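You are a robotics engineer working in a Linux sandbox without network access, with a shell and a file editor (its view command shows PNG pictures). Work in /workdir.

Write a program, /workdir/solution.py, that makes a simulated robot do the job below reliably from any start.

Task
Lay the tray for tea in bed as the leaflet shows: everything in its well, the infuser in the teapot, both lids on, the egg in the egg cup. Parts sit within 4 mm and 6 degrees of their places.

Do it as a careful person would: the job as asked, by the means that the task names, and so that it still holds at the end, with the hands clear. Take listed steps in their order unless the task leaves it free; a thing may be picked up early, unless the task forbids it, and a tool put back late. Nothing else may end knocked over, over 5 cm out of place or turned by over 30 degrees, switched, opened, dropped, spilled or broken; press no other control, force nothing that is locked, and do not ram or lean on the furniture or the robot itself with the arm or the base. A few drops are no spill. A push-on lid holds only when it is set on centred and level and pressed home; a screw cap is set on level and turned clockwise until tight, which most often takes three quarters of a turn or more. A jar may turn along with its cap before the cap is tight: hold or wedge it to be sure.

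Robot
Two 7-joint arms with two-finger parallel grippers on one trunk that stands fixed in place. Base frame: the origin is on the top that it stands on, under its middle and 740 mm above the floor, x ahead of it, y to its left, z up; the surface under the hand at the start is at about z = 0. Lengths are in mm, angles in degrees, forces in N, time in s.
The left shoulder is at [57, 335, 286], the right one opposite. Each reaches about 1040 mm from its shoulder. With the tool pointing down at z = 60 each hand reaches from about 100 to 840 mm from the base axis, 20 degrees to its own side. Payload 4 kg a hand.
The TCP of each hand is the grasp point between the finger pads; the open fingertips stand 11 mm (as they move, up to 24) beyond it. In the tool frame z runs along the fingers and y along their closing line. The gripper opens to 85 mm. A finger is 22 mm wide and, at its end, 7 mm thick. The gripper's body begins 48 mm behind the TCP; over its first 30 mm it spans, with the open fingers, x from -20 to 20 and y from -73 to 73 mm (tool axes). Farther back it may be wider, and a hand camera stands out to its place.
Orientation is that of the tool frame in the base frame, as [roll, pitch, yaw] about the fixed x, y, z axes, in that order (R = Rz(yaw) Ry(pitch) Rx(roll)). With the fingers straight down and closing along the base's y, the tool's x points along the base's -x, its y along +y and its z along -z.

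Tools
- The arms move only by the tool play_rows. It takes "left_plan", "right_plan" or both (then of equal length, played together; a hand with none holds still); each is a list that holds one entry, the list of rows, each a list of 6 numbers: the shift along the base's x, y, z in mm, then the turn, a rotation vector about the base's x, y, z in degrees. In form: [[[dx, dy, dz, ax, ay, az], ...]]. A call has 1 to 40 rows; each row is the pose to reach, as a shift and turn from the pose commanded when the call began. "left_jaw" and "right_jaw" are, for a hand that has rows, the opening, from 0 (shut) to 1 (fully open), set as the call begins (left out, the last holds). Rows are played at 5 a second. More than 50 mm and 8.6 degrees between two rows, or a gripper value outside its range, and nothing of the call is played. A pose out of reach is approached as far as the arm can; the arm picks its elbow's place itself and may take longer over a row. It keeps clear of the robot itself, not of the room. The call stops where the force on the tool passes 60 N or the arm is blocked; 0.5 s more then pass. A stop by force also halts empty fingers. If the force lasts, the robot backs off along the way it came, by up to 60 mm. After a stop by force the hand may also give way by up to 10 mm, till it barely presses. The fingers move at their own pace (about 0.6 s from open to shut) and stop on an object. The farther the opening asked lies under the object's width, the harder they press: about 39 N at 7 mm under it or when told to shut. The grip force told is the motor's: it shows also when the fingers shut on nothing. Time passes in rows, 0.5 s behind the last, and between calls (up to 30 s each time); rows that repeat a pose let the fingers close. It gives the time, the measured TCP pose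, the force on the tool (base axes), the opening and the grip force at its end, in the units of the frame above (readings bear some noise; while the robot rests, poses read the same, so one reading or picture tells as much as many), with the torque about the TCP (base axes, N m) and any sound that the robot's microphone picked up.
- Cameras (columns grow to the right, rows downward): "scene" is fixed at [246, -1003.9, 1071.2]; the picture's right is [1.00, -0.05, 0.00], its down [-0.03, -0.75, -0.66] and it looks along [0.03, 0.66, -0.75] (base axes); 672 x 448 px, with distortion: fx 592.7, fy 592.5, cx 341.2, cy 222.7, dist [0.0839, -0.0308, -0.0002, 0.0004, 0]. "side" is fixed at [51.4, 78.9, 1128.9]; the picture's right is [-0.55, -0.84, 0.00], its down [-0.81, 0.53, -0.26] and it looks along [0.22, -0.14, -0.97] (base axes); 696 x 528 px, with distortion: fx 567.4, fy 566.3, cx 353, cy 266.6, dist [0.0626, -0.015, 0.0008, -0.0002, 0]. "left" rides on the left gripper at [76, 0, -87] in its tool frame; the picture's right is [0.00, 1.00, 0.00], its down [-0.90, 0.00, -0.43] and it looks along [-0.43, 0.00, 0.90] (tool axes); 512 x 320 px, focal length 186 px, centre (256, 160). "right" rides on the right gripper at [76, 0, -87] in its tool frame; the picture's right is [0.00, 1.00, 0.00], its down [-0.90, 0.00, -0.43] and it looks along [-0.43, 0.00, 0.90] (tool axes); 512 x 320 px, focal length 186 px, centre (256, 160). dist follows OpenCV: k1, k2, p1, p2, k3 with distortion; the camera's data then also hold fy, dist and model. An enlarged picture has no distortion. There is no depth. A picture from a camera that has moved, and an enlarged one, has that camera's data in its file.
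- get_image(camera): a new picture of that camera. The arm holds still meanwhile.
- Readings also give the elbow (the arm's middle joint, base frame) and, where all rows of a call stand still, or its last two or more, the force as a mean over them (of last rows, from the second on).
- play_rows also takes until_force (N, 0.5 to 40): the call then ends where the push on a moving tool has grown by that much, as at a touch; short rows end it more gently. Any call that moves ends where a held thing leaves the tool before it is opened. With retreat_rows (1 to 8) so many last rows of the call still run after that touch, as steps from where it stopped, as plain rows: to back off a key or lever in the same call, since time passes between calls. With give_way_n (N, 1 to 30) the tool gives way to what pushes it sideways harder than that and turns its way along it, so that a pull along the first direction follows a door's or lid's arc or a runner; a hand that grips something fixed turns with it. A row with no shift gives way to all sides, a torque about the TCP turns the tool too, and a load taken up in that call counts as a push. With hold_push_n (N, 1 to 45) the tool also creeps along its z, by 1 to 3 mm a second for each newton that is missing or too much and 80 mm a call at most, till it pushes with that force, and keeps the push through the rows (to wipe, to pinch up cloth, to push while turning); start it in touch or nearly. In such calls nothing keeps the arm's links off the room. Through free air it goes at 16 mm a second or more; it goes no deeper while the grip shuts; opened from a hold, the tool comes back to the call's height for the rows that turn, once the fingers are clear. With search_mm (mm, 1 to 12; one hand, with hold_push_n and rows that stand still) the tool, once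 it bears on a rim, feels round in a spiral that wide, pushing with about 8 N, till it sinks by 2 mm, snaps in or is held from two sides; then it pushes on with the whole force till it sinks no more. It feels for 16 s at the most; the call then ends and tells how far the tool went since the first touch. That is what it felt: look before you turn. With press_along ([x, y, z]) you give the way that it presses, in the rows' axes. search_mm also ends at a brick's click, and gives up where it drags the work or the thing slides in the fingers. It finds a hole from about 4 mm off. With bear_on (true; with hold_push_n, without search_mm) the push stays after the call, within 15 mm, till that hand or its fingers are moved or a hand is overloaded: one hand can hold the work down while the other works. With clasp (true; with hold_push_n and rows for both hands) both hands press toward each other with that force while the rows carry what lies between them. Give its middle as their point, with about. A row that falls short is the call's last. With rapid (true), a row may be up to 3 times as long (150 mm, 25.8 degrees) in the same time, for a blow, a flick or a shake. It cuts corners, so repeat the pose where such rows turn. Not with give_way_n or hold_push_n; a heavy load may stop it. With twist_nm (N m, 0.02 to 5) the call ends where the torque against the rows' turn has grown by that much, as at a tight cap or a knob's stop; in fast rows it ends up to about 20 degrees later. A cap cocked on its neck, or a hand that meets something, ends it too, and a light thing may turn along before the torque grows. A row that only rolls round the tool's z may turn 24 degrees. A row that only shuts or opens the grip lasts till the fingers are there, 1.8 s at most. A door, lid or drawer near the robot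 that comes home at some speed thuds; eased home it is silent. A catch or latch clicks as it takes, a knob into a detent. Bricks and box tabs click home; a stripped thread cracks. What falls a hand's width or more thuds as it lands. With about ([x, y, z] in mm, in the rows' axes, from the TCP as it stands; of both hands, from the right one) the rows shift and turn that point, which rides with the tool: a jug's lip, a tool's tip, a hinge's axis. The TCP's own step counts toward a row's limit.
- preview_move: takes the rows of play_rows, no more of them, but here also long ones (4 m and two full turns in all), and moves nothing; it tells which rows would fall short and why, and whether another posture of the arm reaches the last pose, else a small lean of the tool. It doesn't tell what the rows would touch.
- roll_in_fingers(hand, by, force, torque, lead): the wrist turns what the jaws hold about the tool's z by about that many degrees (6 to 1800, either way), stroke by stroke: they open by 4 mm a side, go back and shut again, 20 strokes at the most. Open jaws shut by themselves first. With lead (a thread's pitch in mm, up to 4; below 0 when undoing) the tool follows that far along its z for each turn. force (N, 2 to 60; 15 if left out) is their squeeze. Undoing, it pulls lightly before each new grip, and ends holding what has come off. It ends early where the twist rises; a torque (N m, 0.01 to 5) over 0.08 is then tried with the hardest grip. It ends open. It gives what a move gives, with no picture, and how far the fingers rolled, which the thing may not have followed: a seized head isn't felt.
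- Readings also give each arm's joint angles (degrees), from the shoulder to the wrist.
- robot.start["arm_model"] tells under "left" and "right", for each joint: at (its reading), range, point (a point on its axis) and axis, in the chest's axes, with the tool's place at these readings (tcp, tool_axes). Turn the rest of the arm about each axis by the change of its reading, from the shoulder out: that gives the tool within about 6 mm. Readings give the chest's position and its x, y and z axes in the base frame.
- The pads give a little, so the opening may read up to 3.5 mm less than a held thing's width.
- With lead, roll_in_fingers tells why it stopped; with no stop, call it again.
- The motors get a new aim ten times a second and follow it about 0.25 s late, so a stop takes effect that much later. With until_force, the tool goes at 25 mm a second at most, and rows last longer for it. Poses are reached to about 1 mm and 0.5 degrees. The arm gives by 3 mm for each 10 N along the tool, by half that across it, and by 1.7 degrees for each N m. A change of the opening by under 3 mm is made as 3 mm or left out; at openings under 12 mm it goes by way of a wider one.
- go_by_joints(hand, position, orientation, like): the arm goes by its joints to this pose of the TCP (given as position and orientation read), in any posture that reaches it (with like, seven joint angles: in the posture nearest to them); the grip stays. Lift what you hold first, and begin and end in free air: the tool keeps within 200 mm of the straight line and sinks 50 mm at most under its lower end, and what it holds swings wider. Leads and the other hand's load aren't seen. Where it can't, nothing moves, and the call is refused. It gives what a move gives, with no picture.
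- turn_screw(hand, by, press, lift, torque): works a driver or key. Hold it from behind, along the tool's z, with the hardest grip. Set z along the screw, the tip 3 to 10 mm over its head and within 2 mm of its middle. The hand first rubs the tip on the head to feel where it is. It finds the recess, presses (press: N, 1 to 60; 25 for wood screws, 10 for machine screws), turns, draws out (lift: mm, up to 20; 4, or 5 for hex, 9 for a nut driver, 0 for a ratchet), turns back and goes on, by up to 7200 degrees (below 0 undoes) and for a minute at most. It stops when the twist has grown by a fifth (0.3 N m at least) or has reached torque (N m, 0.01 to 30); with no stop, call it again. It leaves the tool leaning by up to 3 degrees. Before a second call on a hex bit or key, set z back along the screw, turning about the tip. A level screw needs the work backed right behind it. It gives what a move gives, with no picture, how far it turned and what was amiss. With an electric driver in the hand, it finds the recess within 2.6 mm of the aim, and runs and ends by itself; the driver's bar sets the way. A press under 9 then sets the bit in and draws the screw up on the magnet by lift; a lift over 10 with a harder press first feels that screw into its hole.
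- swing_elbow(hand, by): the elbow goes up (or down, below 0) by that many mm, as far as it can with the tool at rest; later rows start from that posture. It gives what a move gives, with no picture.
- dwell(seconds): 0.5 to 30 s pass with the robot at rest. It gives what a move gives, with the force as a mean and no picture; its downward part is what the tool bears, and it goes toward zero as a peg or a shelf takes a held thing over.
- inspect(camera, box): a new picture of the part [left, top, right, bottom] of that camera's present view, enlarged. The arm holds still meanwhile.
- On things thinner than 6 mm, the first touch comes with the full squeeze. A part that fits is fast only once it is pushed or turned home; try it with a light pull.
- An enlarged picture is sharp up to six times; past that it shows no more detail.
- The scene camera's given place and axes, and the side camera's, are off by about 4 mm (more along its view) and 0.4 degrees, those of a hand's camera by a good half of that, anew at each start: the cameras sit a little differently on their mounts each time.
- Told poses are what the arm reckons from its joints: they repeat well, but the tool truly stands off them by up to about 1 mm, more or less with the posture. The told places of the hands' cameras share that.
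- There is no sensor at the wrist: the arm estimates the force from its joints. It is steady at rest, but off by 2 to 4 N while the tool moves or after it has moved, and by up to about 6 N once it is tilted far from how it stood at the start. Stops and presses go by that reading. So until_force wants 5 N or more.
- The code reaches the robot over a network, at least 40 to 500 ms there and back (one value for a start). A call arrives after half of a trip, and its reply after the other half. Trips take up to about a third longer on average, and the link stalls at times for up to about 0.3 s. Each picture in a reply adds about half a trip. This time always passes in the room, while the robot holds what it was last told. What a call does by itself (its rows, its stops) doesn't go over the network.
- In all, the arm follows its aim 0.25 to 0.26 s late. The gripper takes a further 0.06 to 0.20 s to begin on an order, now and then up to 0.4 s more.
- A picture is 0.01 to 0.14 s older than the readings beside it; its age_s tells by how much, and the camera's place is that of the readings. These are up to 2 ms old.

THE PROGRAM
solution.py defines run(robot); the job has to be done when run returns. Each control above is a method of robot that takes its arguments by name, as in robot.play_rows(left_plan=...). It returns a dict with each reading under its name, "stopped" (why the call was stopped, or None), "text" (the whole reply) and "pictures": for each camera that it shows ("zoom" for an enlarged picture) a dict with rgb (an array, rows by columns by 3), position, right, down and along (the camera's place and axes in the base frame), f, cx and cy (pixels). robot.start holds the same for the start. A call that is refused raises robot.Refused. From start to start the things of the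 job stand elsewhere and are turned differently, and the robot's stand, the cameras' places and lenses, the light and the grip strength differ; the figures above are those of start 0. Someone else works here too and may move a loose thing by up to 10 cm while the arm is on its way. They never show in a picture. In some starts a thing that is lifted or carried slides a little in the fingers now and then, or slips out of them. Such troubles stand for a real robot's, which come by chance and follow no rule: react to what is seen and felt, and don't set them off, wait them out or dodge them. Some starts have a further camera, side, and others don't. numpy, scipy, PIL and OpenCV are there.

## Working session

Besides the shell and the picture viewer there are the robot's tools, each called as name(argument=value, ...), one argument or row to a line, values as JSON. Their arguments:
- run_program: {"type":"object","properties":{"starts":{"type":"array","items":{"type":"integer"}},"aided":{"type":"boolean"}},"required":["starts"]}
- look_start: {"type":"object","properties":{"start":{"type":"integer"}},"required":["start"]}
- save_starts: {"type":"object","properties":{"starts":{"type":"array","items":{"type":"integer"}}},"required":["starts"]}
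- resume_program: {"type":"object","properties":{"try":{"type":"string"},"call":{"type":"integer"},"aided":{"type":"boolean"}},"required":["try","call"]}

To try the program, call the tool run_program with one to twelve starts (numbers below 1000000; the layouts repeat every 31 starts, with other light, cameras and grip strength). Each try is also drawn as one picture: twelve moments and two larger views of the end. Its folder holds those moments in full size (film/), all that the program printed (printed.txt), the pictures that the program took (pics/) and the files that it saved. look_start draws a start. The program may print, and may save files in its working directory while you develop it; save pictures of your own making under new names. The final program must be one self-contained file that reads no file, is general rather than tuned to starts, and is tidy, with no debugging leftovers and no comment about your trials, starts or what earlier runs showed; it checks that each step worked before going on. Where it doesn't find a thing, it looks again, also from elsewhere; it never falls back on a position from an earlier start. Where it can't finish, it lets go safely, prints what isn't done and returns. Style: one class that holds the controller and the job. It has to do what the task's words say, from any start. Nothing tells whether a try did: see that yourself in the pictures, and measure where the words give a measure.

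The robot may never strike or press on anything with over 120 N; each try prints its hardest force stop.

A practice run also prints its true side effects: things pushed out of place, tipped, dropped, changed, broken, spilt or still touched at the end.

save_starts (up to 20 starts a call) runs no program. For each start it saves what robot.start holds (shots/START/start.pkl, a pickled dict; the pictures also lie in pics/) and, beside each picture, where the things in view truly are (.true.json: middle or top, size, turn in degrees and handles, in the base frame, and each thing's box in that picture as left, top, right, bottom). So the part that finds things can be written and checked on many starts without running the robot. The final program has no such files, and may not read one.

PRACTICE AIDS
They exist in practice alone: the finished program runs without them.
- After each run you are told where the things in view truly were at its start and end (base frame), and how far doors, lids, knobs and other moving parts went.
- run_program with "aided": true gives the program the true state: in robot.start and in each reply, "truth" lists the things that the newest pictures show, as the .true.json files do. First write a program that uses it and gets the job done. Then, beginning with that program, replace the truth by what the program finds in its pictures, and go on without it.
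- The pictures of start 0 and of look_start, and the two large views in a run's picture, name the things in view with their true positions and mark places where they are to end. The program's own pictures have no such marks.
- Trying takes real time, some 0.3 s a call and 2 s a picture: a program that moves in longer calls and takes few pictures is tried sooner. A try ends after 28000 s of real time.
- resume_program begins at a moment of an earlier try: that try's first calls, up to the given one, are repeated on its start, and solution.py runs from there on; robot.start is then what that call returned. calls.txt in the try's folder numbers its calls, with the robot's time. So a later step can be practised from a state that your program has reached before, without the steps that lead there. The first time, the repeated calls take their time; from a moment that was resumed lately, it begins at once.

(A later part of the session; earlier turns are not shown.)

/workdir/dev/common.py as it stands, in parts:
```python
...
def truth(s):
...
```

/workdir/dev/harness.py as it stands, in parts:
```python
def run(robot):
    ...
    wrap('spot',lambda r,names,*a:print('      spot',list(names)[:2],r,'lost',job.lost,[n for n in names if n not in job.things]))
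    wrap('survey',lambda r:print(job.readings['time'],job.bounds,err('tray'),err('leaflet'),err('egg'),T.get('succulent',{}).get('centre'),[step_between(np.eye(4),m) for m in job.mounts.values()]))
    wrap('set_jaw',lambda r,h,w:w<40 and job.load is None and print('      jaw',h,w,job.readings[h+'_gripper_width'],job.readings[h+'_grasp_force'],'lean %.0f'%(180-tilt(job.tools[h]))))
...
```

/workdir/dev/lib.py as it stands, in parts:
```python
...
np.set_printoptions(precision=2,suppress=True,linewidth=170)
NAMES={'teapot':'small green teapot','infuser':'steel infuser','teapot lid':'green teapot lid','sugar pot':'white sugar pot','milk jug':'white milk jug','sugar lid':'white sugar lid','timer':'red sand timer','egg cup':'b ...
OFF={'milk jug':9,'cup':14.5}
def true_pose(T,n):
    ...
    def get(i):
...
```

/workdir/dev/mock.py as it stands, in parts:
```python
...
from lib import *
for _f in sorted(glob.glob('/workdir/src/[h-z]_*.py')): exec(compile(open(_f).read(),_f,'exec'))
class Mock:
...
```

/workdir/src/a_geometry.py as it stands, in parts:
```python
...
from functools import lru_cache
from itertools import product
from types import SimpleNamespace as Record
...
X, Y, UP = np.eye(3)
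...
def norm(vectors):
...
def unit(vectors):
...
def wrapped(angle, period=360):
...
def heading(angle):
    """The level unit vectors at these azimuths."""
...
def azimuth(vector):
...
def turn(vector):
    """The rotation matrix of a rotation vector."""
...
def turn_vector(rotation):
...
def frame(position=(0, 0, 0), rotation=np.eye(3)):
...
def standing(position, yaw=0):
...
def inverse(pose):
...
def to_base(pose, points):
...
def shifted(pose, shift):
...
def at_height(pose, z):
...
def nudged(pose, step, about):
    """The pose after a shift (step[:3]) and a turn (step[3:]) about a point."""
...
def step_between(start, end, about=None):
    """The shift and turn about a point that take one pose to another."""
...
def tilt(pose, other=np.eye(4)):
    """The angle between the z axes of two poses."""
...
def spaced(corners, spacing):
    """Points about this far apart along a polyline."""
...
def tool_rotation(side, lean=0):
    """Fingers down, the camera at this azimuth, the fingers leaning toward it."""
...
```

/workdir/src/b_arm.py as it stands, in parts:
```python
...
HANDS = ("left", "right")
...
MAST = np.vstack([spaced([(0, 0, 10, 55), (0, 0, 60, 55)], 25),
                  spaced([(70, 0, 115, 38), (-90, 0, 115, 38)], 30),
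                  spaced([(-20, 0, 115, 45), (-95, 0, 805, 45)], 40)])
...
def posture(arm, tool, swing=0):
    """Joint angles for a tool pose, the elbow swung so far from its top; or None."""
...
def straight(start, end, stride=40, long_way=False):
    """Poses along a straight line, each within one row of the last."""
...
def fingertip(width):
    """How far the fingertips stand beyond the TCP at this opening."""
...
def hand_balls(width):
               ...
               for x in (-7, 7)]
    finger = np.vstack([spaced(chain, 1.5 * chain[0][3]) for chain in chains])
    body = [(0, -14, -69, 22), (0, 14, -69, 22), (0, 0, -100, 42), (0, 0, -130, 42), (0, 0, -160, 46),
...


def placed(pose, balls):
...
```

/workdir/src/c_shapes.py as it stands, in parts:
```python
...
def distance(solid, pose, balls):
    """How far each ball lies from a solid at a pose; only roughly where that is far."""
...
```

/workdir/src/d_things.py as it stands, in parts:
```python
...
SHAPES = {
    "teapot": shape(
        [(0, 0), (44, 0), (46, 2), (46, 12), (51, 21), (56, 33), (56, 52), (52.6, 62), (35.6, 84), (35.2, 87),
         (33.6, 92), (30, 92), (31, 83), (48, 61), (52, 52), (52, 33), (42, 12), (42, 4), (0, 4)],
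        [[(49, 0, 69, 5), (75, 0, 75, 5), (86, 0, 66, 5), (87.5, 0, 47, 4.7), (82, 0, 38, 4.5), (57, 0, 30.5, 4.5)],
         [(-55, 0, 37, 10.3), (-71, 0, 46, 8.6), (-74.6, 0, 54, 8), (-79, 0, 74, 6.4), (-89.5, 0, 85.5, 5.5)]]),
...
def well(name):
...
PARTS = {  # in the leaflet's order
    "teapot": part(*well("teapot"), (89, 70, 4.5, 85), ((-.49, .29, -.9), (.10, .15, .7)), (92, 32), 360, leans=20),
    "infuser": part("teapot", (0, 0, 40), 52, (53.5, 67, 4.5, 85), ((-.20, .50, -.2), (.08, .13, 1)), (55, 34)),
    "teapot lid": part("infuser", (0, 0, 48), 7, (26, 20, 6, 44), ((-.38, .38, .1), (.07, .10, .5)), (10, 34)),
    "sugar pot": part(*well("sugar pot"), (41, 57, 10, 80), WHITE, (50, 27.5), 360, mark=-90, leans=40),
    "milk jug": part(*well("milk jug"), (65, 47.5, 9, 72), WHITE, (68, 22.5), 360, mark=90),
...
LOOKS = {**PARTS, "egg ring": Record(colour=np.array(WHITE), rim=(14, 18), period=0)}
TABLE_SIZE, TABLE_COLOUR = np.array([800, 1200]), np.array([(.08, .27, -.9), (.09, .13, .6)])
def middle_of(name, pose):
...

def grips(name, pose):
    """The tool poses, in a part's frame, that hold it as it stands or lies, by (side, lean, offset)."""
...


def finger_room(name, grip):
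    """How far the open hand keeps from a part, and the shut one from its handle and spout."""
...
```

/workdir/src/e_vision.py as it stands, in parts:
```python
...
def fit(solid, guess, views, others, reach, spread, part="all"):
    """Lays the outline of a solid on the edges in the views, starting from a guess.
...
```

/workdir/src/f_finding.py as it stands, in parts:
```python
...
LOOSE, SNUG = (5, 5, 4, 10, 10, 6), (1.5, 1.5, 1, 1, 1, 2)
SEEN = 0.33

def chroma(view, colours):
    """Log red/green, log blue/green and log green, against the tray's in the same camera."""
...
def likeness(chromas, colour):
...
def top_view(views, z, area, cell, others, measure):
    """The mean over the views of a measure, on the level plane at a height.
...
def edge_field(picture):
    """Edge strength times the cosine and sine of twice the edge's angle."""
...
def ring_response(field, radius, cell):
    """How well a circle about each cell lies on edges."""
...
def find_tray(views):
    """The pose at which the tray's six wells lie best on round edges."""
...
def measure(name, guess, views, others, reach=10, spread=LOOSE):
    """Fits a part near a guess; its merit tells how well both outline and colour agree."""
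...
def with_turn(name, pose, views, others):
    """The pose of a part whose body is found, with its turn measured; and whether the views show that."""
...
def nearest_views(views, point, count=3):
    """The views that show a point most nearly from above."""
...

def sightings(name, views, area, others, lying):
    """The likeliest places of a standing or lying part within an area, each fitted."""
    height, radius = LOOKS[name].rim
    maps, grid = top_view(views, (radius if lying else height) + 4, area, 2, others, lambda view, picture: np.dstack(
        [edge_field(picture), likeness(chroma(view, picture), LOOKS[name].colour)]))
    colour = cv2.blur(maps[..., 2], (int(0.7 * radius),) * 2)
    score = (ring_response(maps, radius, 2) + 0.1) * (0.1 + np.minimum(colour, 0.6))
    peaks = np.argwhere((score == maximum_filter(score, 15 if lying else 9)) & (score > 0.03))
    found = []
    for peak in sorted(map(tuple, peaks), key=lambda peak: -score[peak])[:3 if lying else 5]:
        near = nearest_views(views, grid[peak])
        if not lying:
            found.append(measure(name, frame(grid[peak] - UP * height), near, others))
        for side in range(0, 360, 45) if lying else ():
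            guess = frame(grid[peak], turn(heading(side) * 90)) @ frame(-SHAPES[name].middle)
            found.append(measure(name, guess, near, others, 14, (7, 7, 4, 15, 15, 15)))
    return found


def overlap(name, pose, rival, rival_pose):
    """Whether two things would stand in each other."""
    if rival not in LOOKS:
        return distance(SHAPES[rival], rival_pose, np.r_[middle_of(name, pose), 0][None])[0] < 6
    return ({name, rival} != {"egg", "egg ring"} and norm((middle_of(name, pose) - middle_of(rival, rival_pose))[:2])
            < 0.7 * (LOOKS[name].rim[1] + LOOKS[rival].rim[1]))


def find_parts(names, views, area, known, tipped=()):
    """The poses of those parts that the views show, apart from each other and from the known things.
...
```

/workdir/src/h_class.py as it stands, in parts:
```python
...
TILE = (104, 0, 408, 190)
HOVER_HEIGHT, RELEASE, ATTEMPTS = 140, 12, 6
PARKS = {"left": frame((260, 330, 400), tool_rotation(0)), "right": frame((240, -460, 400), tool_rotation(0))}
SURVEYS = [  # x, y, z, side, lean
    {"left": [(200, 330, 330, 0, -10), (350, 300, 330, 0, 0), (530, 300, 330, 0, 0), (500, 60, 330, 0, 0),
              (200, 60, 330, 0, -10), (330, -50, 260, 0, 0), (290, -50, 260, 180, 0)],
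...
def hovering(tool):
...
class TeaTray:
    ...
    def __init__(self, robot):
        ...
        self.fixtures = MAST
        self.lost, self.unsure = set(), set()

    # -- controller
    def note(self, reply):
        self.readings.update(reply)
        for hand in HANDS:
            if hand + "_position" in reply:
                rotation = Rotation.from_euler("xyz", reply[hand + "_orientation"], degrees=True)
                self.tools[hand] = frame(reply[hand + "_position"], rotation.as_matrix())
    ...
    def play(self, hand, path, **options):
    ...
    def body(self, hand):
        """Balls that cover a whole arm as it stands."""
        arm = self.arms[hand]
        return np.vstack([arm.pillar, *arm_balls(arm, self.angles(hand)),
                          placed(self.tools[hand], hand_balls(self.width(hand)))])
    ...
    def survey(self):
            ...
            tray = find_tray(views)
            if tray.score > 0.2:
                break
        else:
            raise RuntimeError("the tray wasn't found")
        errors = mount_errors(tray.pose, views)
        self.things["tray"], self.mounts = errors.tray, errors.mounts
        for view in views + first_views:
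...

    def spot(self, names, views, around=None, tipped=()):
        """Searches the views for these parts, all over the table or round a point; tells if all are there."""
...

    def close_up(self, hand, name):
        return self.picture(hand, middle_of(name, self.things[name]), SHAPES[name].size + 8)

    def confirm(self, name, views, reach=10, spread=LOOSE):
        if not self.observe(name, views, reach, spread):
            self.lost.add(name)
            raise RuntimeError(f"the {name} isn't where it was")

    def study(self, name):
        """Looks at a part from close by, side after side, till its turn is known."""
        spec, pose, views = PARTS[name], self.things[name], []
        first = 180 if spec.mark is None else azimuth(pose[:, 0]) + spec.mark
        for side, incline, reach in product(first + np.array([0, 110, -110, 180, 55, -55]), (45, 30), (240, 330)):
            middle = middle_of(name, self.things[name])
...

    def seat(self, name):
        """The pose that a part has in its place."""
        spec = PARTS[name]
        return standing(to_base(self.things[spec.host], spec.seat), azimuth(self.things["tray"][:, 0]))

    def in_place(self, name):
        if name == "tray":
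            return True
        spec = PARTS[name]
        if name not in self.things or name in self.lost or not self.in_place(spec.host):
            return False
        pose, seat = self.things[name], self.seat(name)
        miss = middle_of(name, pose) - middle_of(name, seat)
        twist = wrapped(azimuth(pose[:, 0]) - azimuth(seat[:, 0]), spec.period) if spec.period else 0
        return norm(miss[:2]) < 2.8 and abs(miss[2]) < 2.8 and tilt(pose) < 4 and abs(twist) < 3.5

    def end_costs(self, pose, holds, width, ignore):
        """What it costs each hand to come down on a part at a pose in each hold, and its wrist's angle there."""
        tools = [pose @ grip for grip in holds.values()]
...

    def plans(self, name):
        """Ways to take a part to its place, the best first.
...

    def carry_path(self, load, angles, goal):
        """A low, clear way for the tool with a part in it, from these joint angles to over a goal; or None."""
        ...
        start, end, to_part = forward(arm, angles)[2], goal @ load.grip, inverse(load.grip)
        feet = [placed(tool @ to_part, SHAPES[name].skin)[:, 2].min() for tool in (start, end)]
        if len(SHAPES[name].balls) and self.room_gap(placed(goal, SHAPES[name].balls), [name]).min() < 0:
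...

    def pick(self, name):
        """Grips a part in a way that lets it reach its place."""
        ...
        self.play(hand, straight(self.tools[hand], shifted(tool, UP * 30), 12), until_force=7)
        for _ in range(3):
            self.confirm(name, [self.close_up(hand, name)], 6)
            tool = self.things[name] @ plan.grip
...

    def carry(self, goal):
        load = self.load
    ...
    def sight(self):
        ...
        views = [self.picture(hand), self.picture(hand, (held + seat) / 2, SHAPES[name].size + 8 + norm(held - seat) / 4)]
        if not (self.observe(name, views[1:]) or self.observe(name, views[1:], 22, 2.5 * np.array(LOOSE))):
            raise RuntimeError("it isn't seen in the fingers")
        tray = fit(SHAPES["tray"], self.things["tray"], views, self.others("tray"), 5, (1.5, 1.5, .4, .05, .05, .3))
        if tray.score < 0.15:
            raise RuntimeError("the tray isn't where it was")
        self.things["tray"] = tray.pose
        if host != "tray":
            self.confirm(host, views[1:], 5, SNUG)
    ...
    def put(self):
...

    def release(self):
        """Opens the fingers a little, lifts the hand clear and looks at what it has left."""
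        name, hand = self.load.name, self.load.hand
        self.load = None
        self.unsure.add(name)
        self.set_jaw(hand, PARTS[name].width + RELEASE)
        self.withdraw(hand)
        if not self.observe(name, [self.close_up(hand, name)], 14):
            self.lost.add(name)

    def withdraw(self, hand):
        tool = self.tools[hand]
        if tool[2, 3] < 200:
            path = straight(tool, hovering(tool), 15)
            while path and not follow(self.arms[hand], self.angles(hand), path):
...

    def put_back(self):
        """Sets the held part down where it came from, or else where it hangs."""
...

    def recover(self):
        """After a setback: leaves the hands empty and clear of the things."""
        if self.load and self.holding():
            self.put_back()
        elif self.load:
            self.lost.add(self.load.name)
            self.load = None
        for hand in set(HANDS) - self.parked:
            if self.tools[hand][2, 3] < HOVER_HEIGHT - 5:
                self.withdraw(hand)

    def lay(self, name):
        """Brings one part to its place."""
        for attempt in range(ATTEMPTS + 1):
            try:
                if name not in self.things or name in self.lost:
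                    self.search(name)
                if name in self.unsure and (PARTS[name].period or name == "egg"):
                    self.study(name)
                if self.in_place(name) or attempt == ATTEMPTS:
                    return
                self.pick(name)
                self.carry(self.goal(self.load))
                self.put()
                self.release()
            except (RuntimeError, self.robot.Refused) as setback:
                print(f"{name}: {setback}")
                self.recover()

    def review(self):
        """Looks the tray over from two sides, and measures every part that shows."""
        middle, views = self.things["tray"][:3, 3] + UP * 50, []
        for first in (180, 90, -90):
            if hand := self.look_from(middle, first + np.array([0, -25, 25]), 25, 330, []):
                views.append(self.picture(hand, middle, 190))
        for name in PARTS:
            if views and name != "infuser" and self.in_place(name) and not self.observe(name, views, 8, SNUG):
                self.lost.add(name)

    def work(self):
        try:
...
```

```bash
cd /workdir; ls runs/015_start19; cp -r src /tmp/src_v1; python - <<'EOF'
import re
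def sub(path,old,new,count=1):
    s=open(path).read(); assert s.count(old)>=1,(path,old[:60]); open(path,'w').write(s.replace(old,new,count))
def between(path,a,b,new):
    s=open(path).read(); i=s.index(a); j=s.index(b,i) if b else len(s); open(path,'w').write(s[:i]+new+s[j:])
D,F,H='src/d_things.py','src/f_finding.py','src/h_class.py'
between(D,'def grips(name, pose):','def finger_room','''def lies(pose):
    return tilt(pose) > 50


def holds(name, pose, rim):
    """The ways to hold a part as it stands or lies, each as (side, lean, offset)."""
    spec = PARTS[name]
    leans = range(-spec.leans, spec.leans + 1, 10) if rim is None else [0]
    if lies(pose):
        leans = [sign * lean for sign in (-1, 1) for lean in (35, 45, 55, 65, 75, 90, 105)]
    return list(product(range(0, 360, 15), leans, {spec.offset, -spec.offset}))


def grip_for(name, pose, hold, rim):
    """The tool's pose, in a part's frame, for one of its holds.

    If a rim at some height surrounds the part, the fingers stand upright and end just above it.
    """
    spec, (side, lean, offset) = PARTS[name], hold
    if rim is not None and not lies(pose):
        tool = frame(to_base(pose, UP * spec.height), tool_rotation(side))
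        return inverse(pose) @ at_height(tool, rim + 0.8 + fingertip(spec.width))
    rotation = tool_rotation(side + lies(pose) * azimuth(pose[2, :3]), lean)
    return frame(UP * spec.height + rotation @ (0, offset, spec.depth - fingertip(spec.width)), rotation)


def foot(name, pose):
    """The height of a part's lowest point."""
    balls = placed(pose, SHAPES[name].skin)
    return np.min(balls[:, 2] - balls[:, 3])


def on_level(name, pose, z):
    return shifted(pose, UP * (z - foot(name, pose)))


def support(name, pose, others):
    """The height at which a part's foot, lowered from above, comes to rest on the others."""
    levels, skin = np.arange(3, 125, 3), placed(on_level(name, pose, 0), SHAPES[name].skin)
    balls = (skin + np.outer(levels, (0, 0, 1, 0))[:, None]).reshape(-1, 4)
    depth = np.min([distance(solid, at, balls) for solid, at in others], axis=0).reshape(len(levels), -1).min(axis=1)
    return max(levels[depth < -2] + 4, default=4)


''')
between(F,'def sightings','def overlap','''def sightings(name, views, area, others, lying):
    """The likeliest places of a standing or lying part within an area, each fitted."""
    height, radius = LOOKS[name].rim
    maps, grid = top_view(views, (radius if lying else height) + 4, area, 2, others, lambda view, picture: np.dstack(
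        [edge_field(picture), likeness(chroma(view, picture), LOOKS[name].colour)]))
    colour = cv2.blur(maps[..., 2], (int(0.7 * radius),) * 2)
    score = (ring_response(maps, radius, 2) + 0.1) * (0.1 + np.minimum(colour, 0.6))
    peaks = np.argwhere((score == maximum_filter(score, 15 if lying else 9)) & (score > 0.03))
    found = []
    for peak in sorted(map(tuple, peaks), key=lambda peak: -score[peak])[:3 if lying else 5]:
        near = nearest_views(views, grid[peak])
        if lying:
            guesses = [frame(grid[peak], turn(heading(side) * 90)) @ frame(-SHAPES[name].middle)
                       for side in range(0, 360, 45)]
        else:
            guesses = [frame(grid[peak] - UP * height)]
        rise = support(name, guesses[0], others) - 4
        if near and 6 < rise < 25:
            ray = near[0].camera[:3, 3] - grid[peak]
            guesses += [shifted(guess, ray * rise / ray[2]) for guess in guesses]
        leeway = (14, (7, 7, 4, 15, 15, 15)) if lying else (10, LOOSE)
        found += [measure(name, guess, near, others, *leeway) for guess in guesses]
    return found


''')
between(F,'def find_parts',None,'''def find_parts(names, views, area, known, refuted, tipped):
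    """The poses of those parts that the views show, apart from each other and from the known things.

    Refuted are pairs of a name and a pose at which it proved not to be. The
    egg may also lie on its side; with tipped, any part may.
    """
    others = [(SHAPES[name], pose) for name, pose in known.items()]
    offers = [(seen, name) for name in names for lying in (False, True) if not lying or tipped or name == "egg"
              for seen in sightings(name, views, area, others, lying)
              if seen.merit > SEEN + 0.1 * (lying or name == "egg")]
    found = {}
    for seen, name in sorted(offers, key=lambda offer: -offer[0].merit):
        if name not in found and not any(
                overlap(name, seen.pose, rival, pose) for rival, pose in {**known, **found}.items()) and not any(
                rival == name and norm((pose - seen.pose)[:3, 3]) < 5 and seen.merit < 0.5 for rival, pose in refuted):
            found[name] = seen.pose
    return found


''')
sub(F,'SEEN = 0.33','SEEN, PLAIN = 0.33, 0.42')
sub(H,'self.lost, self.unsure = set(), set()','self.lost, self.unsure = set(), set()\n        self.refuted, self.cleared = [], []')
between(H,'    def spot(self','    def close_up','''    def spot(self, names, views, around=None, tipped=False):
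        """Searches the views for these parts, all over the table or round a point; tells if all are there."""
        area = self.bounds.far - TABLE_SIZE[0], self.bounds.right, self.bounds.far, self.bounds.left
        if around is not None:
            area = np.r_[np.maximum(area[:2], around[:2] - 190), np.minimum(area[2:], around[:2] + 190)]
        known = {name: pose for name, pose in self.things.items() if name not in names and name not in self.lost}
        found = find_parts(names, views, area, known, self.refuted, tipped)
        self.things.update(found)
        self.lost -= set(found)
        self.unsure |= set(found)
        for name, pose in found.items():
            if name != "egg" and tilt(pose) < 30:
                self.observe(name, nearest_views(views, middle_of(name, pose)), 5)
        return len(found) == len(names)

    def views_round(self, point, reach, radius=None):
        """Views of a point from above and three sides: wide ones, or of this radius."""
        views = []
        for first in (180, 60, -60):
            if hand := self.look_from(point, first + np.array([0, -25, 25, -50, 50]), 22, reach, []):
                views.append(self.picture(hand, *(point, radius) if radius else ()))
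        return views

    def search(self, name):
        """Looks for a part that isn't where it was: round its last place, then all over."""
        if name in self.things:
            last, others = self.things[name], self.others(name, *self.lost)
            below = on_level(name, last, support(name, last, others))
            views = self.views_round(middle_of(name, below), 380)
            seats = [self.seat(name)] * self.in_place(PARTS[name].host)
            for guess in [last, below] + seats:
                seen = measure(name, guess, views, others, 16, 2 * np.array(LOOSE))
                if seen.merit > PLAIN + 0.1:
                    self.things[name] = seen.pose
                    self.lost.remove(name)
                    self.unsure.add(name)
                    return True
            if self.spot([name], views, last[:3, 3], tipped=True):
                return True
        views = []
        for stations in SURVEYS[::-1]:
            views += self.survey_views(stations)
            if self.spot([name], views, tipped=True):
                return True
        return False

    def find_tray_again(self):
        """Finds the tray where it has been moved to; what was on it is taken to have gone along."""
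        last, riders = self.things["tray"], list(filter(self.in_place, PARTS))
        views = self.views_round(last[:3, 3], 420)
        tray = max(fit(SHAPES["tray"], last, views, self.others("tray"), 12, (6, 6, .5, .1, .1, 3)), find_tray(views),
                   key=lambda seen: seen.score)
        if tray.score < 0.2:
            raise RuntimeError("the tray wasn't found")
        for name in ["tray"] + riders:
            self.things[name] = tray.pose @ inverse(last) @ self.things[name]
        self.lost.remove("tray")

    def observe(self, name, views, reach=10, spread=LOOSE):
        """Measures a part anew near its last pose; returns whether it is there, or None if it is hidden."""
        others = self.others(name, *self.lost)
        seen = measure(name, self.things[name], views, others, reach, spread)
        if seen.count < 28:
            return None
        if max(seen.score, seen.merit + PLAIN - SEEN) < PLAIN + 0.13 * (name == "egg"):
            return False
        self.things[name], sure = with_turn(name, seen.pose, views, others)
        if sure:
            self.unsure.discard(name)
        if self.load and self.load.name == name:
            self.load.grip = inverse(self.things[name]) @ self.tools[self.load.hand]
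        return True

''')
between(H,'    def confirm(self','    def study','''    def confirm(self, name, views, reach=10, spread=LOOSE):
        if self.observe(name, views, reach, spread) is False:
            self.miss(name)
            raise RuntimeError(f"the {name} isn't where it was")

    def miss(self, name):
        self.lost.add(name)
        self.refuted.append((name, self.things[name]))

''')
between(H,'    def seat(self','    def in_place','''    def seat(self, name):
        """The pose that a part has in its place: on its host, drawn a little toward the middle of their well."""
        spec, tray = PARTS[name], self.things["tray"]
        position, base = to_base(self.things[spec.host], spec.seat), spec
        while base.host != "tray":
            base = PARTS[base.host]
        aside = (to_base(tray, base.seat) - position) * (1, 1, 0)
        return standing(position + unit(aside) * min(norm(aside), 0.7), azimuth(tray[:, 0]))

    def rim_round(self, name, pose):
        """The height of the egg cup's rim if the part is the egg and sits in it, else None."""
        if name == "egg" and "egg cup" in self.things:
            rim = to_base(self.things["egg cup"], UP * LOOKS["egg cup"].rim[0])
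            if norm(to_base(pose, UP * PARTS[name].height) - rim) < 9:
                return rim[2]
        return None

''')
sub(H,'abs(miss[2]) < 2.8','abs(miss[2]) < 3.3')
between(H,'    def end_costs','            arm = self.arms[hand]\n            if room','''    def end_costs(self, pose, grips, width, ignore):
        """What it costs each hand to come down on a part at a pose in each grip, and its wrist's angle there."""
        tools = [pose @ grip for grip in grips.values()]
        rooms = np.min([self.hand_gaps([shifted(tool, UP * rise) for tool in tools], width, ignore)
                        for rise in (0, 20, 45)], axis=0)
        costs = {}
        for hand, (key, tool, room) in product(HANDS, zip(grips, tools, rooms)):
''')
between(H,'    def plans(self','    def carry_path','''    def plans(self, name, pose, station=None):
        """Ways to take a part from a pose to its place, or else to a station; the best first.

        A way that leaves it turned wrongly, to be gripped once more, comes last.
        """
        spec, rim = PARTS[name], self.rim_round(name, pose)
        grips = {hold: grip_for(name, pose, hold, rim) for hold in holds(name, pose, rim)}
        level = {hold: grip for hold, grip in grips.items()
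                 if abs(pose[2, :3] @ grip[:3, 1]) < (0.15 if lies(pose) else 0.45) and pose[2, :3] @ grip[:3, 2] < -0.4}
        if not level:
            return
        taking = self.end_costs(pose, level, spec.opening, [name] + [spec.host] * (rim is not None))
        if station is None:
            leaving = self.end_costs(self.seat(name), grips, spec.width + RELEASE, [name, *{spec.host} - {"tray"}])
        else:
            leaving = self.end_costs(station, level, spec.width + RELEASE, [name])
        options = []
        for (hand, hold), (cost, wrist) in taking.items():
            (side, lean, offset), grip = hold, grips[hold]
            if (room := finger_room(name, grip)) < 1.5:
                continue
            cost += 30 / room + 0.35 * min(abs(lean), 180 - tilt(pose @ grip) + 180 * (station is None))
            cost += 0 if spec.mark is None else 0.03 * abs(wrapped(side - spec.mark))
            for yaw in range(0, 360, 15) if station is None and rim is None else [0]:
                if end := leaving.get((hand, ((side + yaw) % 360, lean, offset))):
                    wrong = abs(wrapped(yaw, spec.period)) if spec.period else 0
                    total = cost + end[0] + 0.04 * abs(end[1] - wrist) + (150 + wrong if wrong else 0)
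                    options.append((total, Record(name=name, hand=hand, hold=hold, grip=grip, yaw=yaw, home=pose,
                                                  rim=rim, station=station)))
        tried = []
        for _, plan in sorted(options, key=lambda option: option[0]):
            likes = [each for each in tried if each.hand == plan.hand and abs(wrapped(each.yaw - plan.yaw)) < 40
                     and norm(turn_vector(each.grip @ inverse(plan.grip))) < 25]
            if len(likes) < 2 and len(tried) < 80:
                tried.append(plan)
                if self.feasible(plan):
                    yield plan

    def detours(self, name):
        """Ways to set a part down on a free, flat spot, turned so that it can go on from there."""
        pose, wells = self.things[name], [to_base(self.things["tray"], PARTS["cup"].seat)] * (name == "egg")
        spots = wells + sorted(self.cleared, key=lambda spot: norm(np.abs(spot) - (380, 280, 0)))
        middle = middle_of(name, pose)
        for spot, yaw in product(spots[:4], (0, -45, 45, -90, 90, -135, 135, 180)):
            step = np.r_[spot - middle, 0, 0, wrapped(180 + yaw - azimuth(pose[:, 2]))]
            station = on_level(name, nudged(pose, step, middle), spot[2])
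            if self.load_gap(name, [shifted(station, UP * 16)]) > 9 and next(self.plans(name, station), None):
                yield from self.plans(name, pose, station)

    def goal(self, plan):
        if plan.station is not None:
            return plan.station
        if plan.rim is not None:
            return standing(self.seat(plan.name)[:3, 3], azimuth(plan.home[:, 0]))
        return self.seat(plan.name) @ standing((0, 0, 0), plan.yaw)

    def feasible(self, plan):
        """Plays a plan through in thought."""
        spec, tool = PARTS[plan.name], plan.home @ plan.grip
        angles = posture(self.arms[plan.hand], hovering(tool))
        if angles is not None:
            angles = self.clear_end(plan.hand, angles, straight(hovering(tool), tool, 15), spec.opening, 1.9,
                                    [plan.name] + [spec.host] * (plan.rim is not None))
        return angles is not None and self.carry_path(plan, angles, self.goal(plan)) is not None

''')
sub(H,"feet = [placed(tool @ to_part, SHAPES[name].skin)[:, 2].min() for tool in (start, end)]","feet = [foot(name, tool @ to_part) for tool in (start, end)]")
between(H,'    def pick(self','    def carry(self','''    def approach(self, name):
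        """Brings an open hand over a part, in a way that lets it reach its place; returns that plan, or None."""
        spec = PARTS[name]
        for plan in chain(self.plans(name, self.things[name]), self.detours(name)):
            if abs(self.width(plan.hand) - spec.opening) > 3:
                self.set_jaw(plan.hand, spec.opening)
            if self.travel(plan.hand, hovering(plan.home @ plan.grip)):
                return plan
        return None

    def aim(self, plan):
        """Fits a plan to where its part is now known to be; returns the tool's pose for the grasp."""
        plan.home = self.things[plan.name]
        plan.grip = grip_for(plan.name, plan.home, plan.hold, plan.rim)
        return plan.home @ plan.grip

    def pick(self, plan):
        """Comes down on a part, looking as it goes, and grips it."""
        name, hand, spec = plan.name, plan.hand, PARTS[plan.name]
        planned, wide = plan.home @ plan.grip, self.picture(hand)
        self.watch(wide, name)
        if not self.observe(name, [self.close_up(hand, name)]):
            self.miss(name)
            self.spot([name], [wide], planned[:3, 3])
            raise RuntimeError("it isn't where it was")
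        tool = self.aim(plan)
        change = step_between(planned, tool)
        if norm(change[:3]) > 8 or norm(change[3:]) > 10 or not self.feasible(plan):
            raise RuntimeError("things stand otherwise than planned")
        self.move(hand, straight(self.tools[hand], at_height(tool, self.tools[hand][2, 3])))
        self.play(hand, straight(self.tools[hand], shifted(tool, UP * 30), 12), until_force=7)
        for _ in range(3):
            self.confirm(name, [self.close_up(hand, name)], 6)
            tool = self.aim(plan)
            if norm(tool[:3, 3] - self.tools[hand][:3, 3]) < 1.2:
                break
            level = at_height(tool, self.tools[hand][2, 3])
            self.play(hand, [*straight(self.tools[hand], level, 4), *straight(level, tool, 4)], until_force=7)
        if norm(tool[:3, 3] - self.tools[hand][:3, 3]) > 3:
            raise RuntimeError("the fingers didn't get round it")
        self.set_jaw(hand, spec.squeeze)
        if not self.gripping(hand, name):
            self.set_jaw(hand, spec.opening)
            self.unsure.add(name)
            raise RuntimeError("the fingers didn't close on it as they should")
        self.load = plan
        self.load.grip = inverse(self.things[name]) @ self.tools[hand]

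    def gripping(self, hand, name, play=4):
        spec, width = PARTS[name], self.readings[hand + "_gripper_width"]
        return abs(width - spec.width) < play and width > spec.squeeze + 1.5

''')
sub(H,'''        if not (self.observe(name, views[1:]) or self.observe(name, views[1:], 22, 2.5 * np.array(LOOSE))):
            raise RuntimeError("it isn't seen in the fingers")
''','''        if not self.observe(name, views[1:]) and self.observe(name, views[1:], 22, 2.5 * np.array(LOOSE)) is False:
            raise RuntimeError("it isn't seen in the fingers")
''')
sub(H,'''        if tray.score < 0.15:
            raise RuntimeError("the tray isn't where it was")
        self.things["tray"] = tray.pose
''','''        if tray.score > 0.2:
            self.things["tray"] = tray.pose
        elif tray.count > 100:
            self.lost.add("tray")
            raise RuntimeError("the tray isn't where it was")
''')
between(H,'    def release(self','    def withdraw','''    def release(self):
        """Opens the fingers a little, lifts the hand clear and looks at what it has left."""
        load, self.load = self.load, None
        self.unsure.add(load.name)
        self.set_jaw(load.hand, PARTS[load.name].width + RELEASE)
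        self.withdraw(load.hand)
        if self.observe(load.name, [self.close_up(load.hand, load.name)], 14) is False:
            self.lost.add(load.name)
        elif not self.in_place(load.name):
            self.unsure.add(load.name)
        elif tilt(load.home) < 3 and load.home[2, 3] < 12 and self.load_gap(load.name, [shifted(load.home, UP * 20)]) > 12:
            self.cleared.append(load.home[:3, 3])

''')
between(H,'    def put_back(self','    def recover','''    def set_down(self, pose):
        """Sets the held part down at a pose, or else where it hangs."""
        load = self.load
        if path := self.carry_path(load, self.angles(load.hand), pose):
            self.move(load.hand, path)
        tool = self.tools[load.hand]
        self.play(load.hand, straight(tool, shifted(tool, -UP * (foot(load.name, self.things[load.name]) + 2)), 4),
                  until_force=6)
        self.release()

''')
between(H,'    def recover(self','    def work','''    def recover(self):
        """After a setback: leaves the hands empty and clear of the things."""
        while self.load:
            name, hand = self.load.name, self.load.hand
            try:
                self.set_jaw(hand, PARTS[name].squeeze)
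                if self.gripping(hand, name, 0.5 * PARTS[name].width):
                    self.set_down(self.load.home)
                else:
                    self.lost.add(name)
                    self.load = None
            except (RuntimeError, self.robot.Refused) as setback:
                print(f"{name}: {setback}")
                if self.load:
                    self.load.home = self.things[name]
        for hand in set(HANDS) - self.parked:
            if self.tools[hand][2, 3] < HOVER_HEIGHT - 5:
                self.withdraw(hand)

    def lay(self, name):
        """Brings one part to its place."""
        for attempt in range(ATTEMPTS + 1):
            try:
                if "tray" in self.lost:
                    self.find_tray_again()
                if (name not in self.things or name in self.lost) and not self.search(name):
                    print(f"{name}: it wasn't found")
                    return
                if name in self.unsure:
                    self.study(name)
                if self.in_place(name) or attempt == ATTEMPTS or not self.in_place(PARTS[name].host):
                    return
                if (plan := self.approach(name)) is None:
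                    print(f"{name}: no grasp takes it to its place")
                    self.unsure.add(name)
                    return
                self.pick(plan)
                if plan.station is not None:
                    self.set_down(plan.station)
                    continue
                self.carry(self.goal(plan))
                self.put()
                self.release()
            except (RuntimeError, self.robot.Refused) as setback:
                print(f"{name}: {setback}")
                self.recover()

    def review(self):
        """Looks the tray over from three sides; a part that seems out of place is to be studied."""
        views = self.views_round(self.things["tray"][:3, 3] + UP * 50, 340, 190)
        for name in filter(self.in_place, PARTS):
            if name != "infuser" and (self.observe(name, views, 8, SNUG) is False or not self.in_place(name)):
                self.unsure.add(name)

''')
between(H,'            for _ in range(3):\n                for name, spec in PARTS.items():','        except (RuntimeError, self.robot.Refused) as setback:\n            print(f"Stopped','''            for _ in range(ROUNDS):
                while name := self.next_part(tries):
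                    self.lay(name)
                self.review()
                if not self.next_part(tries := []):
                    break
                tries.clear()
''')
sub('src/a_geometry.py','from itertools import product','from itertools import chain, product')
sub('src/b_arm.py','spaced(chain, 1.5 * chain[0][3]) for chain in chains','spaced(corners, 1.5 * corners[0][3]) for corners in chains')
between(H,'    def work(self','        for hand in HANDS:\n            try:\n                self.park','''    def wanting(self):
        """The parts, in the leaflet's order, that are out of place or in doubt and whose seats are ready."""
        return [name for name, spec in PARTS.items()
                if self.in_place(spec.host) and (name in self.unsure or not self.in_place(name))]

    def work(self):
        try:
            self.survey()
            for _ in range(ROUNDS):
                tries = []
                while names := [name for name in self.wanting() if tries.count(name) < 2]:
                    tries.append(names[0])
                    self.lay(names[0])
                if not any(map(tries.count, PARTS)):
                    break
                self.review()
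        except (RuntimeError, self.robot.Refused) as setback:
            print(f"Stopped: {setback}")
''')
sub(H,'HOVER_HEIGHT, RELEASE, ATTEMPTS = 140, 12, 6','HOVER_HEIGHT, RELEASE, ATTEMPTS, ROUNDS = 140, 12, 4, 3')
EOF
sed -n '/def work/,/^def run/p' src/h_class.py | head -20
```

```text
calls.txt
film
film.png
log.txt
pics
printed.txt
shots.pkl
solution.py
    def work(self):
        try:
            self.survey()
            for _ in range(ROUNDS):
                tries = []
                while names := [name for name in self.wanting() if tries.count(name) < 2]:
                    tries.append(names[0])
                    self.lay(names[0])
                if not any(map(tries.count, PARTS)):
                    break
                self.review()
        except (RuntimeError, self.robot.Refused) as setback:
            print(f"Stopped: {setback}")
        for hand in HANDS:
            try:
                self.park(hand)
            except (RuntimeError, self.robot.Refused) as setback:
                print(f"Not parked: {setback}")
        missing = [name for name in PARTS if not self.in_place(name)]
        print("Not in place: " + ", ".join(missing) if missing else "The tray is laid.")
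```

```bash
cd /workdir; cat > dev/ed.py <<'EOF'
def sub(path,old,new,count=1):
    s=open(path).read(); assert s.count(old)>=1,(path,old[:60]); open(path,'w').write(s.replace(old,new,count))
def between(path,a,b,new):
    s=open(path).read(); i=s.index(a); j=s.index(b,i) if b else len(s); open(path,'w').write(s[:i]+new+s[j:])
A,B,C,D,E,F,H=['/workdir/src/'+n+'.py' for n in 'a_geometry b_arm c_shapes d_things e_vision f_finding h_class'.split()]
EOF
python - <<'EOF'
exec(open('/workdir/dev/ed.py').read())
sub(H,"0.35 * min(abs(lean), 180 - tilt(pose @ grip) + 180 * (station is None))","0.35 * (abs(lean) if station is None else 180 - tilt(pose @ grip))")
between(H,'        while self.load:\n','        for hand in set(HANDS) - self.parked:','''        for last_resort in (False, False, True):
            if not self.load:
                break
            name, hand = self.load.name, self.load.hand
            try:
                self.set_jaw(hand, PARTS[name].squeeze)
                if not self.gripping(hand, name, 0.5 * PARTS[name].width):
                    self.lost.add(name)
                    self.load = None
                elif last_resort:
                    self.lower()
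                else:
                    self.set_down(self.load.home)
            except (RuntimeError, self.robot.Refused) as setback:
                print(f"{name}: {setback}")
''')
between(H,'    def set_down(self','    def recover','''    def lower(self):
        """Lowers the held part till it is felt to stand, and lets go."""
        name, hand = self.load.name, self.load.hand
        tool, height = self.tools[hand], foot(name, self.things[name])
        self.play(hand, straight(tool, shifted(tool, -UP * (height + 2)), 4), until_force=6)
        self.release()

    def set_down(self, pose):
        self.carry(pose)
        self.lower()

''')
EOF
cat > dev/t_plan.py <<'EOF'
exec(open('/workdir/dev/mock.py').read())
def world(k,E=90):
    T=truth(k); W={}
    for n in NAMES:
        if NAMES[n] not in T: continue
        W[n]=true_pose(T,n)
        if n=='egg' and k%31 in(4,6,11,13,16,20,23,25): t=T[NAMES[n]]; W[n]=frame(t['centre'],turn(heading(float(t['yaw']+E))*t['tilt']))@frame(-SHAPES[n].middle)
    c=T['bamboo bed tray']['centre']; s=T.get('succulent')
    return W,(np.array(s['centre'][:2])+(65,70) if s else np.array([735,585+round((c[1]+15)/50)*50]))
def setup(k,E=90):
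    m=Mock(k); j=TeaTray(m); W,corner=world(k,E); j.clear_arms(); j.things.update(W); j.bounds=Record(far=corner[0],left=corner[1],right=corner[1]-1200)
    j.fixtures=np.vstack([MAST,(corner[0]-65,corner[1]-70,55,75)]); return m,j,W
def do(m,j,n):
    spec=PARTS[n]; out=[]
    for rep in range(3):
        t=time.time(); sj=j.set_jaw; p=j.approach(n); dt=time.time()-t
        if p is None: out.append(n.upper()+' NO PLAN %.0fs'%dt); j.things[n]=j.seat(n); break
        h=p.hand; tool=j.things[n]@p.grip; g1=j.hand_gaps([tool],spec.opening,[n])[0]; j.move(h,straight(j.tools[h],tool,15)); m.w[h]=spec.width; j.load=p; goal=j.goal(p)
        path=j.carry_path(p,j.angles(h),goal)
        if path is None: out.append(n.upper()+' NO CARRY'); j.load=None; j.things[n]=j.seat(n); j.withdraw(h); break
        j.move(h,path); top=j.things[n][2,3]; j.move(h,straight(j.tools[h],goal@p.grip,15)); j.load=None; j.things[n]=goal; g2=j.hand_gaps([j.tools[h]],spec.width+RELEASE,[n,*{spec.host}-{'tray'}])[0]; end=j.tools[h]; j.withdraw(h)
        lean=tilt(p.grip@np.diag([1,-1,-1,1])); out.append('%s%s%s'%(h[0],'/%d'%round(lean) if lean>1 else '','(%d,%d)'%(g1,g2) if min(g1,g2)<7 else '')+('^%d'%top if top>130 else '')+(' %.0fs'%dt if dt>4 else '')+(' STATION %s az %d'%(goal[:2,3].round(),azimuth(goal[:,2])) if p.station is not None else '' if j.in_place(n) else ' REGRIP '+n))
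        if j.in_place(n): break
    return ' '.join(out)
if __name__=='__main__' and not os.environ.get('LIB'):
  only=os.environ.get('ONLY')
  for k in map(int,sys.argv[1:]) if len(sys.argv)>1 else range(31):
   for E in eval(os.environ.get('E','[90]')):
    m,j,W=setup(k,E); out=[]; t0=time.time()
    for n in PARTS:
        if n not in W: out.append(n+' absent'); j.things[n]=j.seat(n); continue
        if only and n!=only:
            if list(PARTS).index(n)<list(PARTS).index(only): j.cleared.append(j.things[n][:3,3]); j.things[n]=j.seat(n)
            continue
        out.append(do(m,j,n))
    print(k,E,' '.join(out),'| t %.0f cpu %.0f'%(m.t,time.time()-t0),flush=True)
EOF
(ONLY=egg E='[90]' timeout 500 python dev/t_plan.py 4 6 11 13 > /tmp/a.txt 2>&1 &  ONLY=egg E='[90]' timeout 500 python dev/t_plan.py 16 20 23 25 > /tmp/b.txt 2>&1; wait); cat /tmp/a.txt /tmp/b.txt
```

```text
4 90 l/105^144 STATION [322. -99.] az -180 l/55(6,14) | t 59 cpu 3
6 90 l/90^135 STATION [ 289. -103.] az -180 l/45 | t 48 cpu 3
11 90 l/105^144 18s STATION [ 261. -181.] az 89 r/55(4,3) 7s | t 59 cpu 26
13 90 l/55(6,27)^160 | t 30 cpu 2
16 90 l/75^134 6s STATION [ 289. -103.] az 180 l/45 | t 41 cpu 7
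20 90 EGG NO PLAN 49s | t 17 cpu 49
23 90 l/105^144 STATION [ 281. -123.] az 135 r/55(5,6) | t 60 cpu 7
25 90 l/55(6,19) | t 32 cpu 2
```

```bash
cd /workdir; cat > /tmp/st.py <<'EOF'
import os; os.environ['LIB']='1'
exec(open('/workdir/dev/t_plan.py').read())
for k in map(int,sys.argv[1:]):
    m,j,W=setup(k); n='egg'
    for q in list(PARTS)[:8]: j.things[q]=j.seat(q)
    pose=j.things[n]; print(k,'tray',j.things['tray'][:2,3],round(azimuth(j.things['tray'][:,0])),'egg',pose[:3,3].round(),round(tilt(pose)),'az',round(azimuth(pose[:,2])),vars(j.bounds))
    spot=to_base(j.things['tray'],PARTS['cup'].seat); middle=middle_of(n,pose)
    for yaw in range(0,360,45):
        st=on_level(n,nudged(pose,np.r_[spot-middle,0,0,wrapped(yaw-azimuth(pose[:,2]))],middle),spot[2]); t=time.time()
        a=next(j.plans(n,st),None); b=next(j.plans(n,pose,st),None)
        print('  ',yaw,'lg %.0f'%j.load_gap(n,[shifted(st,UP*16)]),'on',a and (a.hand,a.hold,a.yaw),'to',b and (b.hand,b.hold),'%.1fs'%(time.time()-t))
EOF
python /tmp/st.py 20 > /tmp/a.txt & python /tmp/st.py 11 > /tmp/b.txt; wait; cat /tmp/a.txt /tmp/b.txt
```

```text
20 tray [334. -12.] -87 egg [250. 438.  23.] 98 az 149 {'far': np.float64(735.0), 'left': np.float64(585.0), 'right': np.float64(-615.0)}
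   0 lg 16 on None to None 3.3s
   45 lg 15 on None to None 0.7s
   90 lg 16 on ('right', (0, -55, 0), 45) to None 3.4s
   135 lg 16 on ('right', (0, -55, 0), 45) to None 3.0s
   180 lg 16 on ('left', (0, -55, 0), 345) to None 0.8s
   225 lg 16 on None to None 9.4s
   270 lg 16 on None to None 0.5s
   315 lg 16 on ('right', (0, -55, 0), 45) to None 3.1s
11 tray [313. -65.] -90 egg [431. 384.  23.] 98 az 147 {'far': np.float64(735.0), 'left': np.float64(535.0), 'right': np.float64(-665.0)}
   0 lg 15 on None to ('left', (0, -105, 0)) 5.1s
   45 lg 15 on None to ('left', (0, -105, 0)) 0.7s
   90 lg 15 on ('right', (0, -55, 0), 60) to ('left', (0, -105, 0)) 6.5s
   135 lg 15 on None to ('left', (0, -105, 0)) 6.2s
   180 lg 15 on None to ('left', (0, -105, 0)) 3.0s
   225 lg 15 on None to ('left', (0, -105, 0)) 2.7s
   270 lg 16 on None to ('left', (180, 90, 0)) 2.9s
   315 lg 15 on None to ('left', (180, 90, 0)) 4.7s
```

```bash
cd /workdir; cat > /tmp/st2.py <<'EOF'
import os; os.environ['LIB']='1'
exec(open('/workdir/dev/t_plan.py').read())
for k in (20,11):
    m,j,W=setup(k); n='egg'; spec=PARTS[n]
    for q in list(PARTS)[:8]: j.things[q]=j.seat(q)
    pose=j.things[n]
    G={h:grip_for(n,pose,h,None) for h in holds(n,pose,None)}
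    lev={h:g for h,g in G.items() if abs(pose[2,:3]@g[:3,1])<.15 and pose[2,:3]@g[:3,2]<-.4}
    if k==20:
      for h,g in lev.items():
        T=pose@g; print(h,'room %.1f fr %.1f'%(j.hand_gaps([T],spec.opening,[n])[0],finger_room(n,g)),[None if (q:=posture(j.arms[a],T)) is None else q.round().tolist() for a in HANDS][0])
    L=j.end_costs(j.seat(n),G,spec.width+RELEASE,[n,'egg cup'])
    for a in HANDS:
        for l in (-55,-45,-35,35,45,55): print(k,a,l,[round(azimuth(-(j.seat(n)@G[h])[:3,2])) for (b,h) in L if b==a and h[1]==l])
EOF
python /tmp/st2.py
```

```text
(0, -35, 0) room -51.0 fr 9.1 [-107.0, 64.0, -0.0, 133.0, -51.0, 51.0, -165.0]
(0, -45, 0) room -37.1 fr 9.1 [-102.0, 57.0, -0.0, 140.0, -58.0, 43.0, -162.0]
(0, -55, 0) room -19.5 fr 9.1 None
(0, -65, 0) room 1.2 fr 9.1 None
(0, -75, 0) room 8.9 fr 9.1 None
(0, -90, 0) room 11.0 fr 9.1 None
(0, -105, 0) room 11.1 fr 9.1 None
(180, 35, 0) room -51.0 fr 9.1 [-107.0, 64.0, -0.0, 133.0, -51.0, 51.0, 15.0]
(180, 45, 0) room -37.1 fr 9.1 [-102.0, 57.0, -0.0, 140.0, -58.0, 43.0, 18.0]
(180, 55, 0) room -19.5 fr 9.1 None
(180, 65, 0) room 1.2 fr 9.1 None
(180, 75, 0) room 8.9 fr 9.1 None
(180, 90, 0) room 11.0 fr 9.1 None
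(180, 105, 0) room 11.1 fr 9.1 None
20 left -55 [-118, -88, -73, -58, -133]
20 left -45 [-118, -103, -88, -73, -58, -133]
20 left -35 [-118, -103, -88, -73, -58, -43, 167, -178, -148, -133]
20 left 35 [167, -178, -163, -148, -133, -118, -103, -88, -13, 47]
20 left 45 [-163, -148, -133, -118, -103, -88]
20 left 55 [-148, -133, -118, -103, -88]
20 right -55 [-73, -58]
20 right -45 [-73, -58, 122]
20 right -35 [-88, -73, -58, -43, 92, 107, 122, 137, 167, -178, -148]
20 right 35 [92, 107, 122, 137, 167, -178, -163, -73, -58, -43, -13]
20 right 45 [122, 167, -58]
20 right 55 []
11 left -55 [-93, -78, -153]
11 left -45 [-108, -93, -78, -63, -153, -138]
11 left -35 [-123, -108, -93, -78, -63, -48, 87, -153, -138]
11 left 35 [162, 177, -168, -153, -138, -123, -108, -93, -18]
11 left 45 [-168, -153, -138, -108, -93]
11 left 55 [-153, -93]
11 right -55 [-63]
11 right -45 [-63]
11 right -35 [-78, -63, -48, 87, 102, 117, 132]
11 right 35 [87, 102, 117, 132, 162, 177, -63, -48, -18]
11 right 45 []
11 right 55 []
```

```bash
cd /workdir; python - <<'EOF'
exec(open('/workdir/dev/ed.py').read())
sub(H,'''        level = {hold: grip for hold, grip in grips.items()
                 if abs(pose[2, :3] @ grip[:3, 1]) < (0.15 if lies(pose) else 0.45) and pose[2, :3] @ grip[:3, 2] < -0.4}
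        if not level:
            return
''','''        level = {hold: grip for hold, grip in grips.items()
                 if abs((pose @ grip)[2, 1]) < 0.52 and (pose @ grip)[2, 2] < -0.4}
        if not level:
            return
''')
sub(H,"            cost += 0 if spec.mark is None","            cost += 15 * lies(pose) * abs((pose @ grip)[2, 1])\n            cost += 0 if spec.mark is None")
EOF
(ONLY=egg E='[90,270]' timeout 560 python dev/t_plan.py 4 6 11 13 > /tmp/a.txt 2>&1 &  ONLY=egg E='[90,270]' timeout 560 python dev/t_plan.py 16 20 23 25 > /tmp/b.txt 2>&1; wait); cat /tmp/a.txt /tmp/b.txt
```

```text
4 90 l/105^144 STATION [322. -99.] az -180 l/55(6,14) | t 59 cpu 3
4 270 l/90^144 STATION [322. -99.] az 180 l/55(5,14) | t 50 cpu 4
6 90 l/90^135 STATION [ 289. -103.] az -180 l/45 | t 48 cpu 4
6 270 l/35 | t 30 cpu 1
11 90 l/105^144 13s STATION [ 281. -173.] az 134 r/55(3,3) 7s | t 61 cpu 20
11 270 l/55(6,25)^200 | t 33 cpu 2
13 90 l/55(6,27)^160 | t 30 cpu 2
13 270 l/105^144 9s STATION [ 281. -223.] az 134 r/55(3,6) 5s | t 56 cpu 14
16 90 l/75^134 6s STATION [ 289. -103.] az 180 l/45 | t 41 cpu 7
16 270 l/35 | t 28 cpu 1
20 90 l/105(2,6)^144 STATION [ 315. -103.] az 179 l/55(5,21) | t 56 cpu 3
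20 270 l/65 | t 32 cpu 3
23 90 l/105^144 STATION [ 289. -103.] az -180 r/65(2,9) | t 57 cpu 6
23 270 l/105^144 STATION [ 289. -103.] az 180 r/65(3,9) | t 56 cpu 5
25 90 l/55(6,19) | t 32 cpu 2
25 270 l/105^144 10s STATION [289. -53.] az -180 l/65(3,9) 10s | t 59 cpu 21
```

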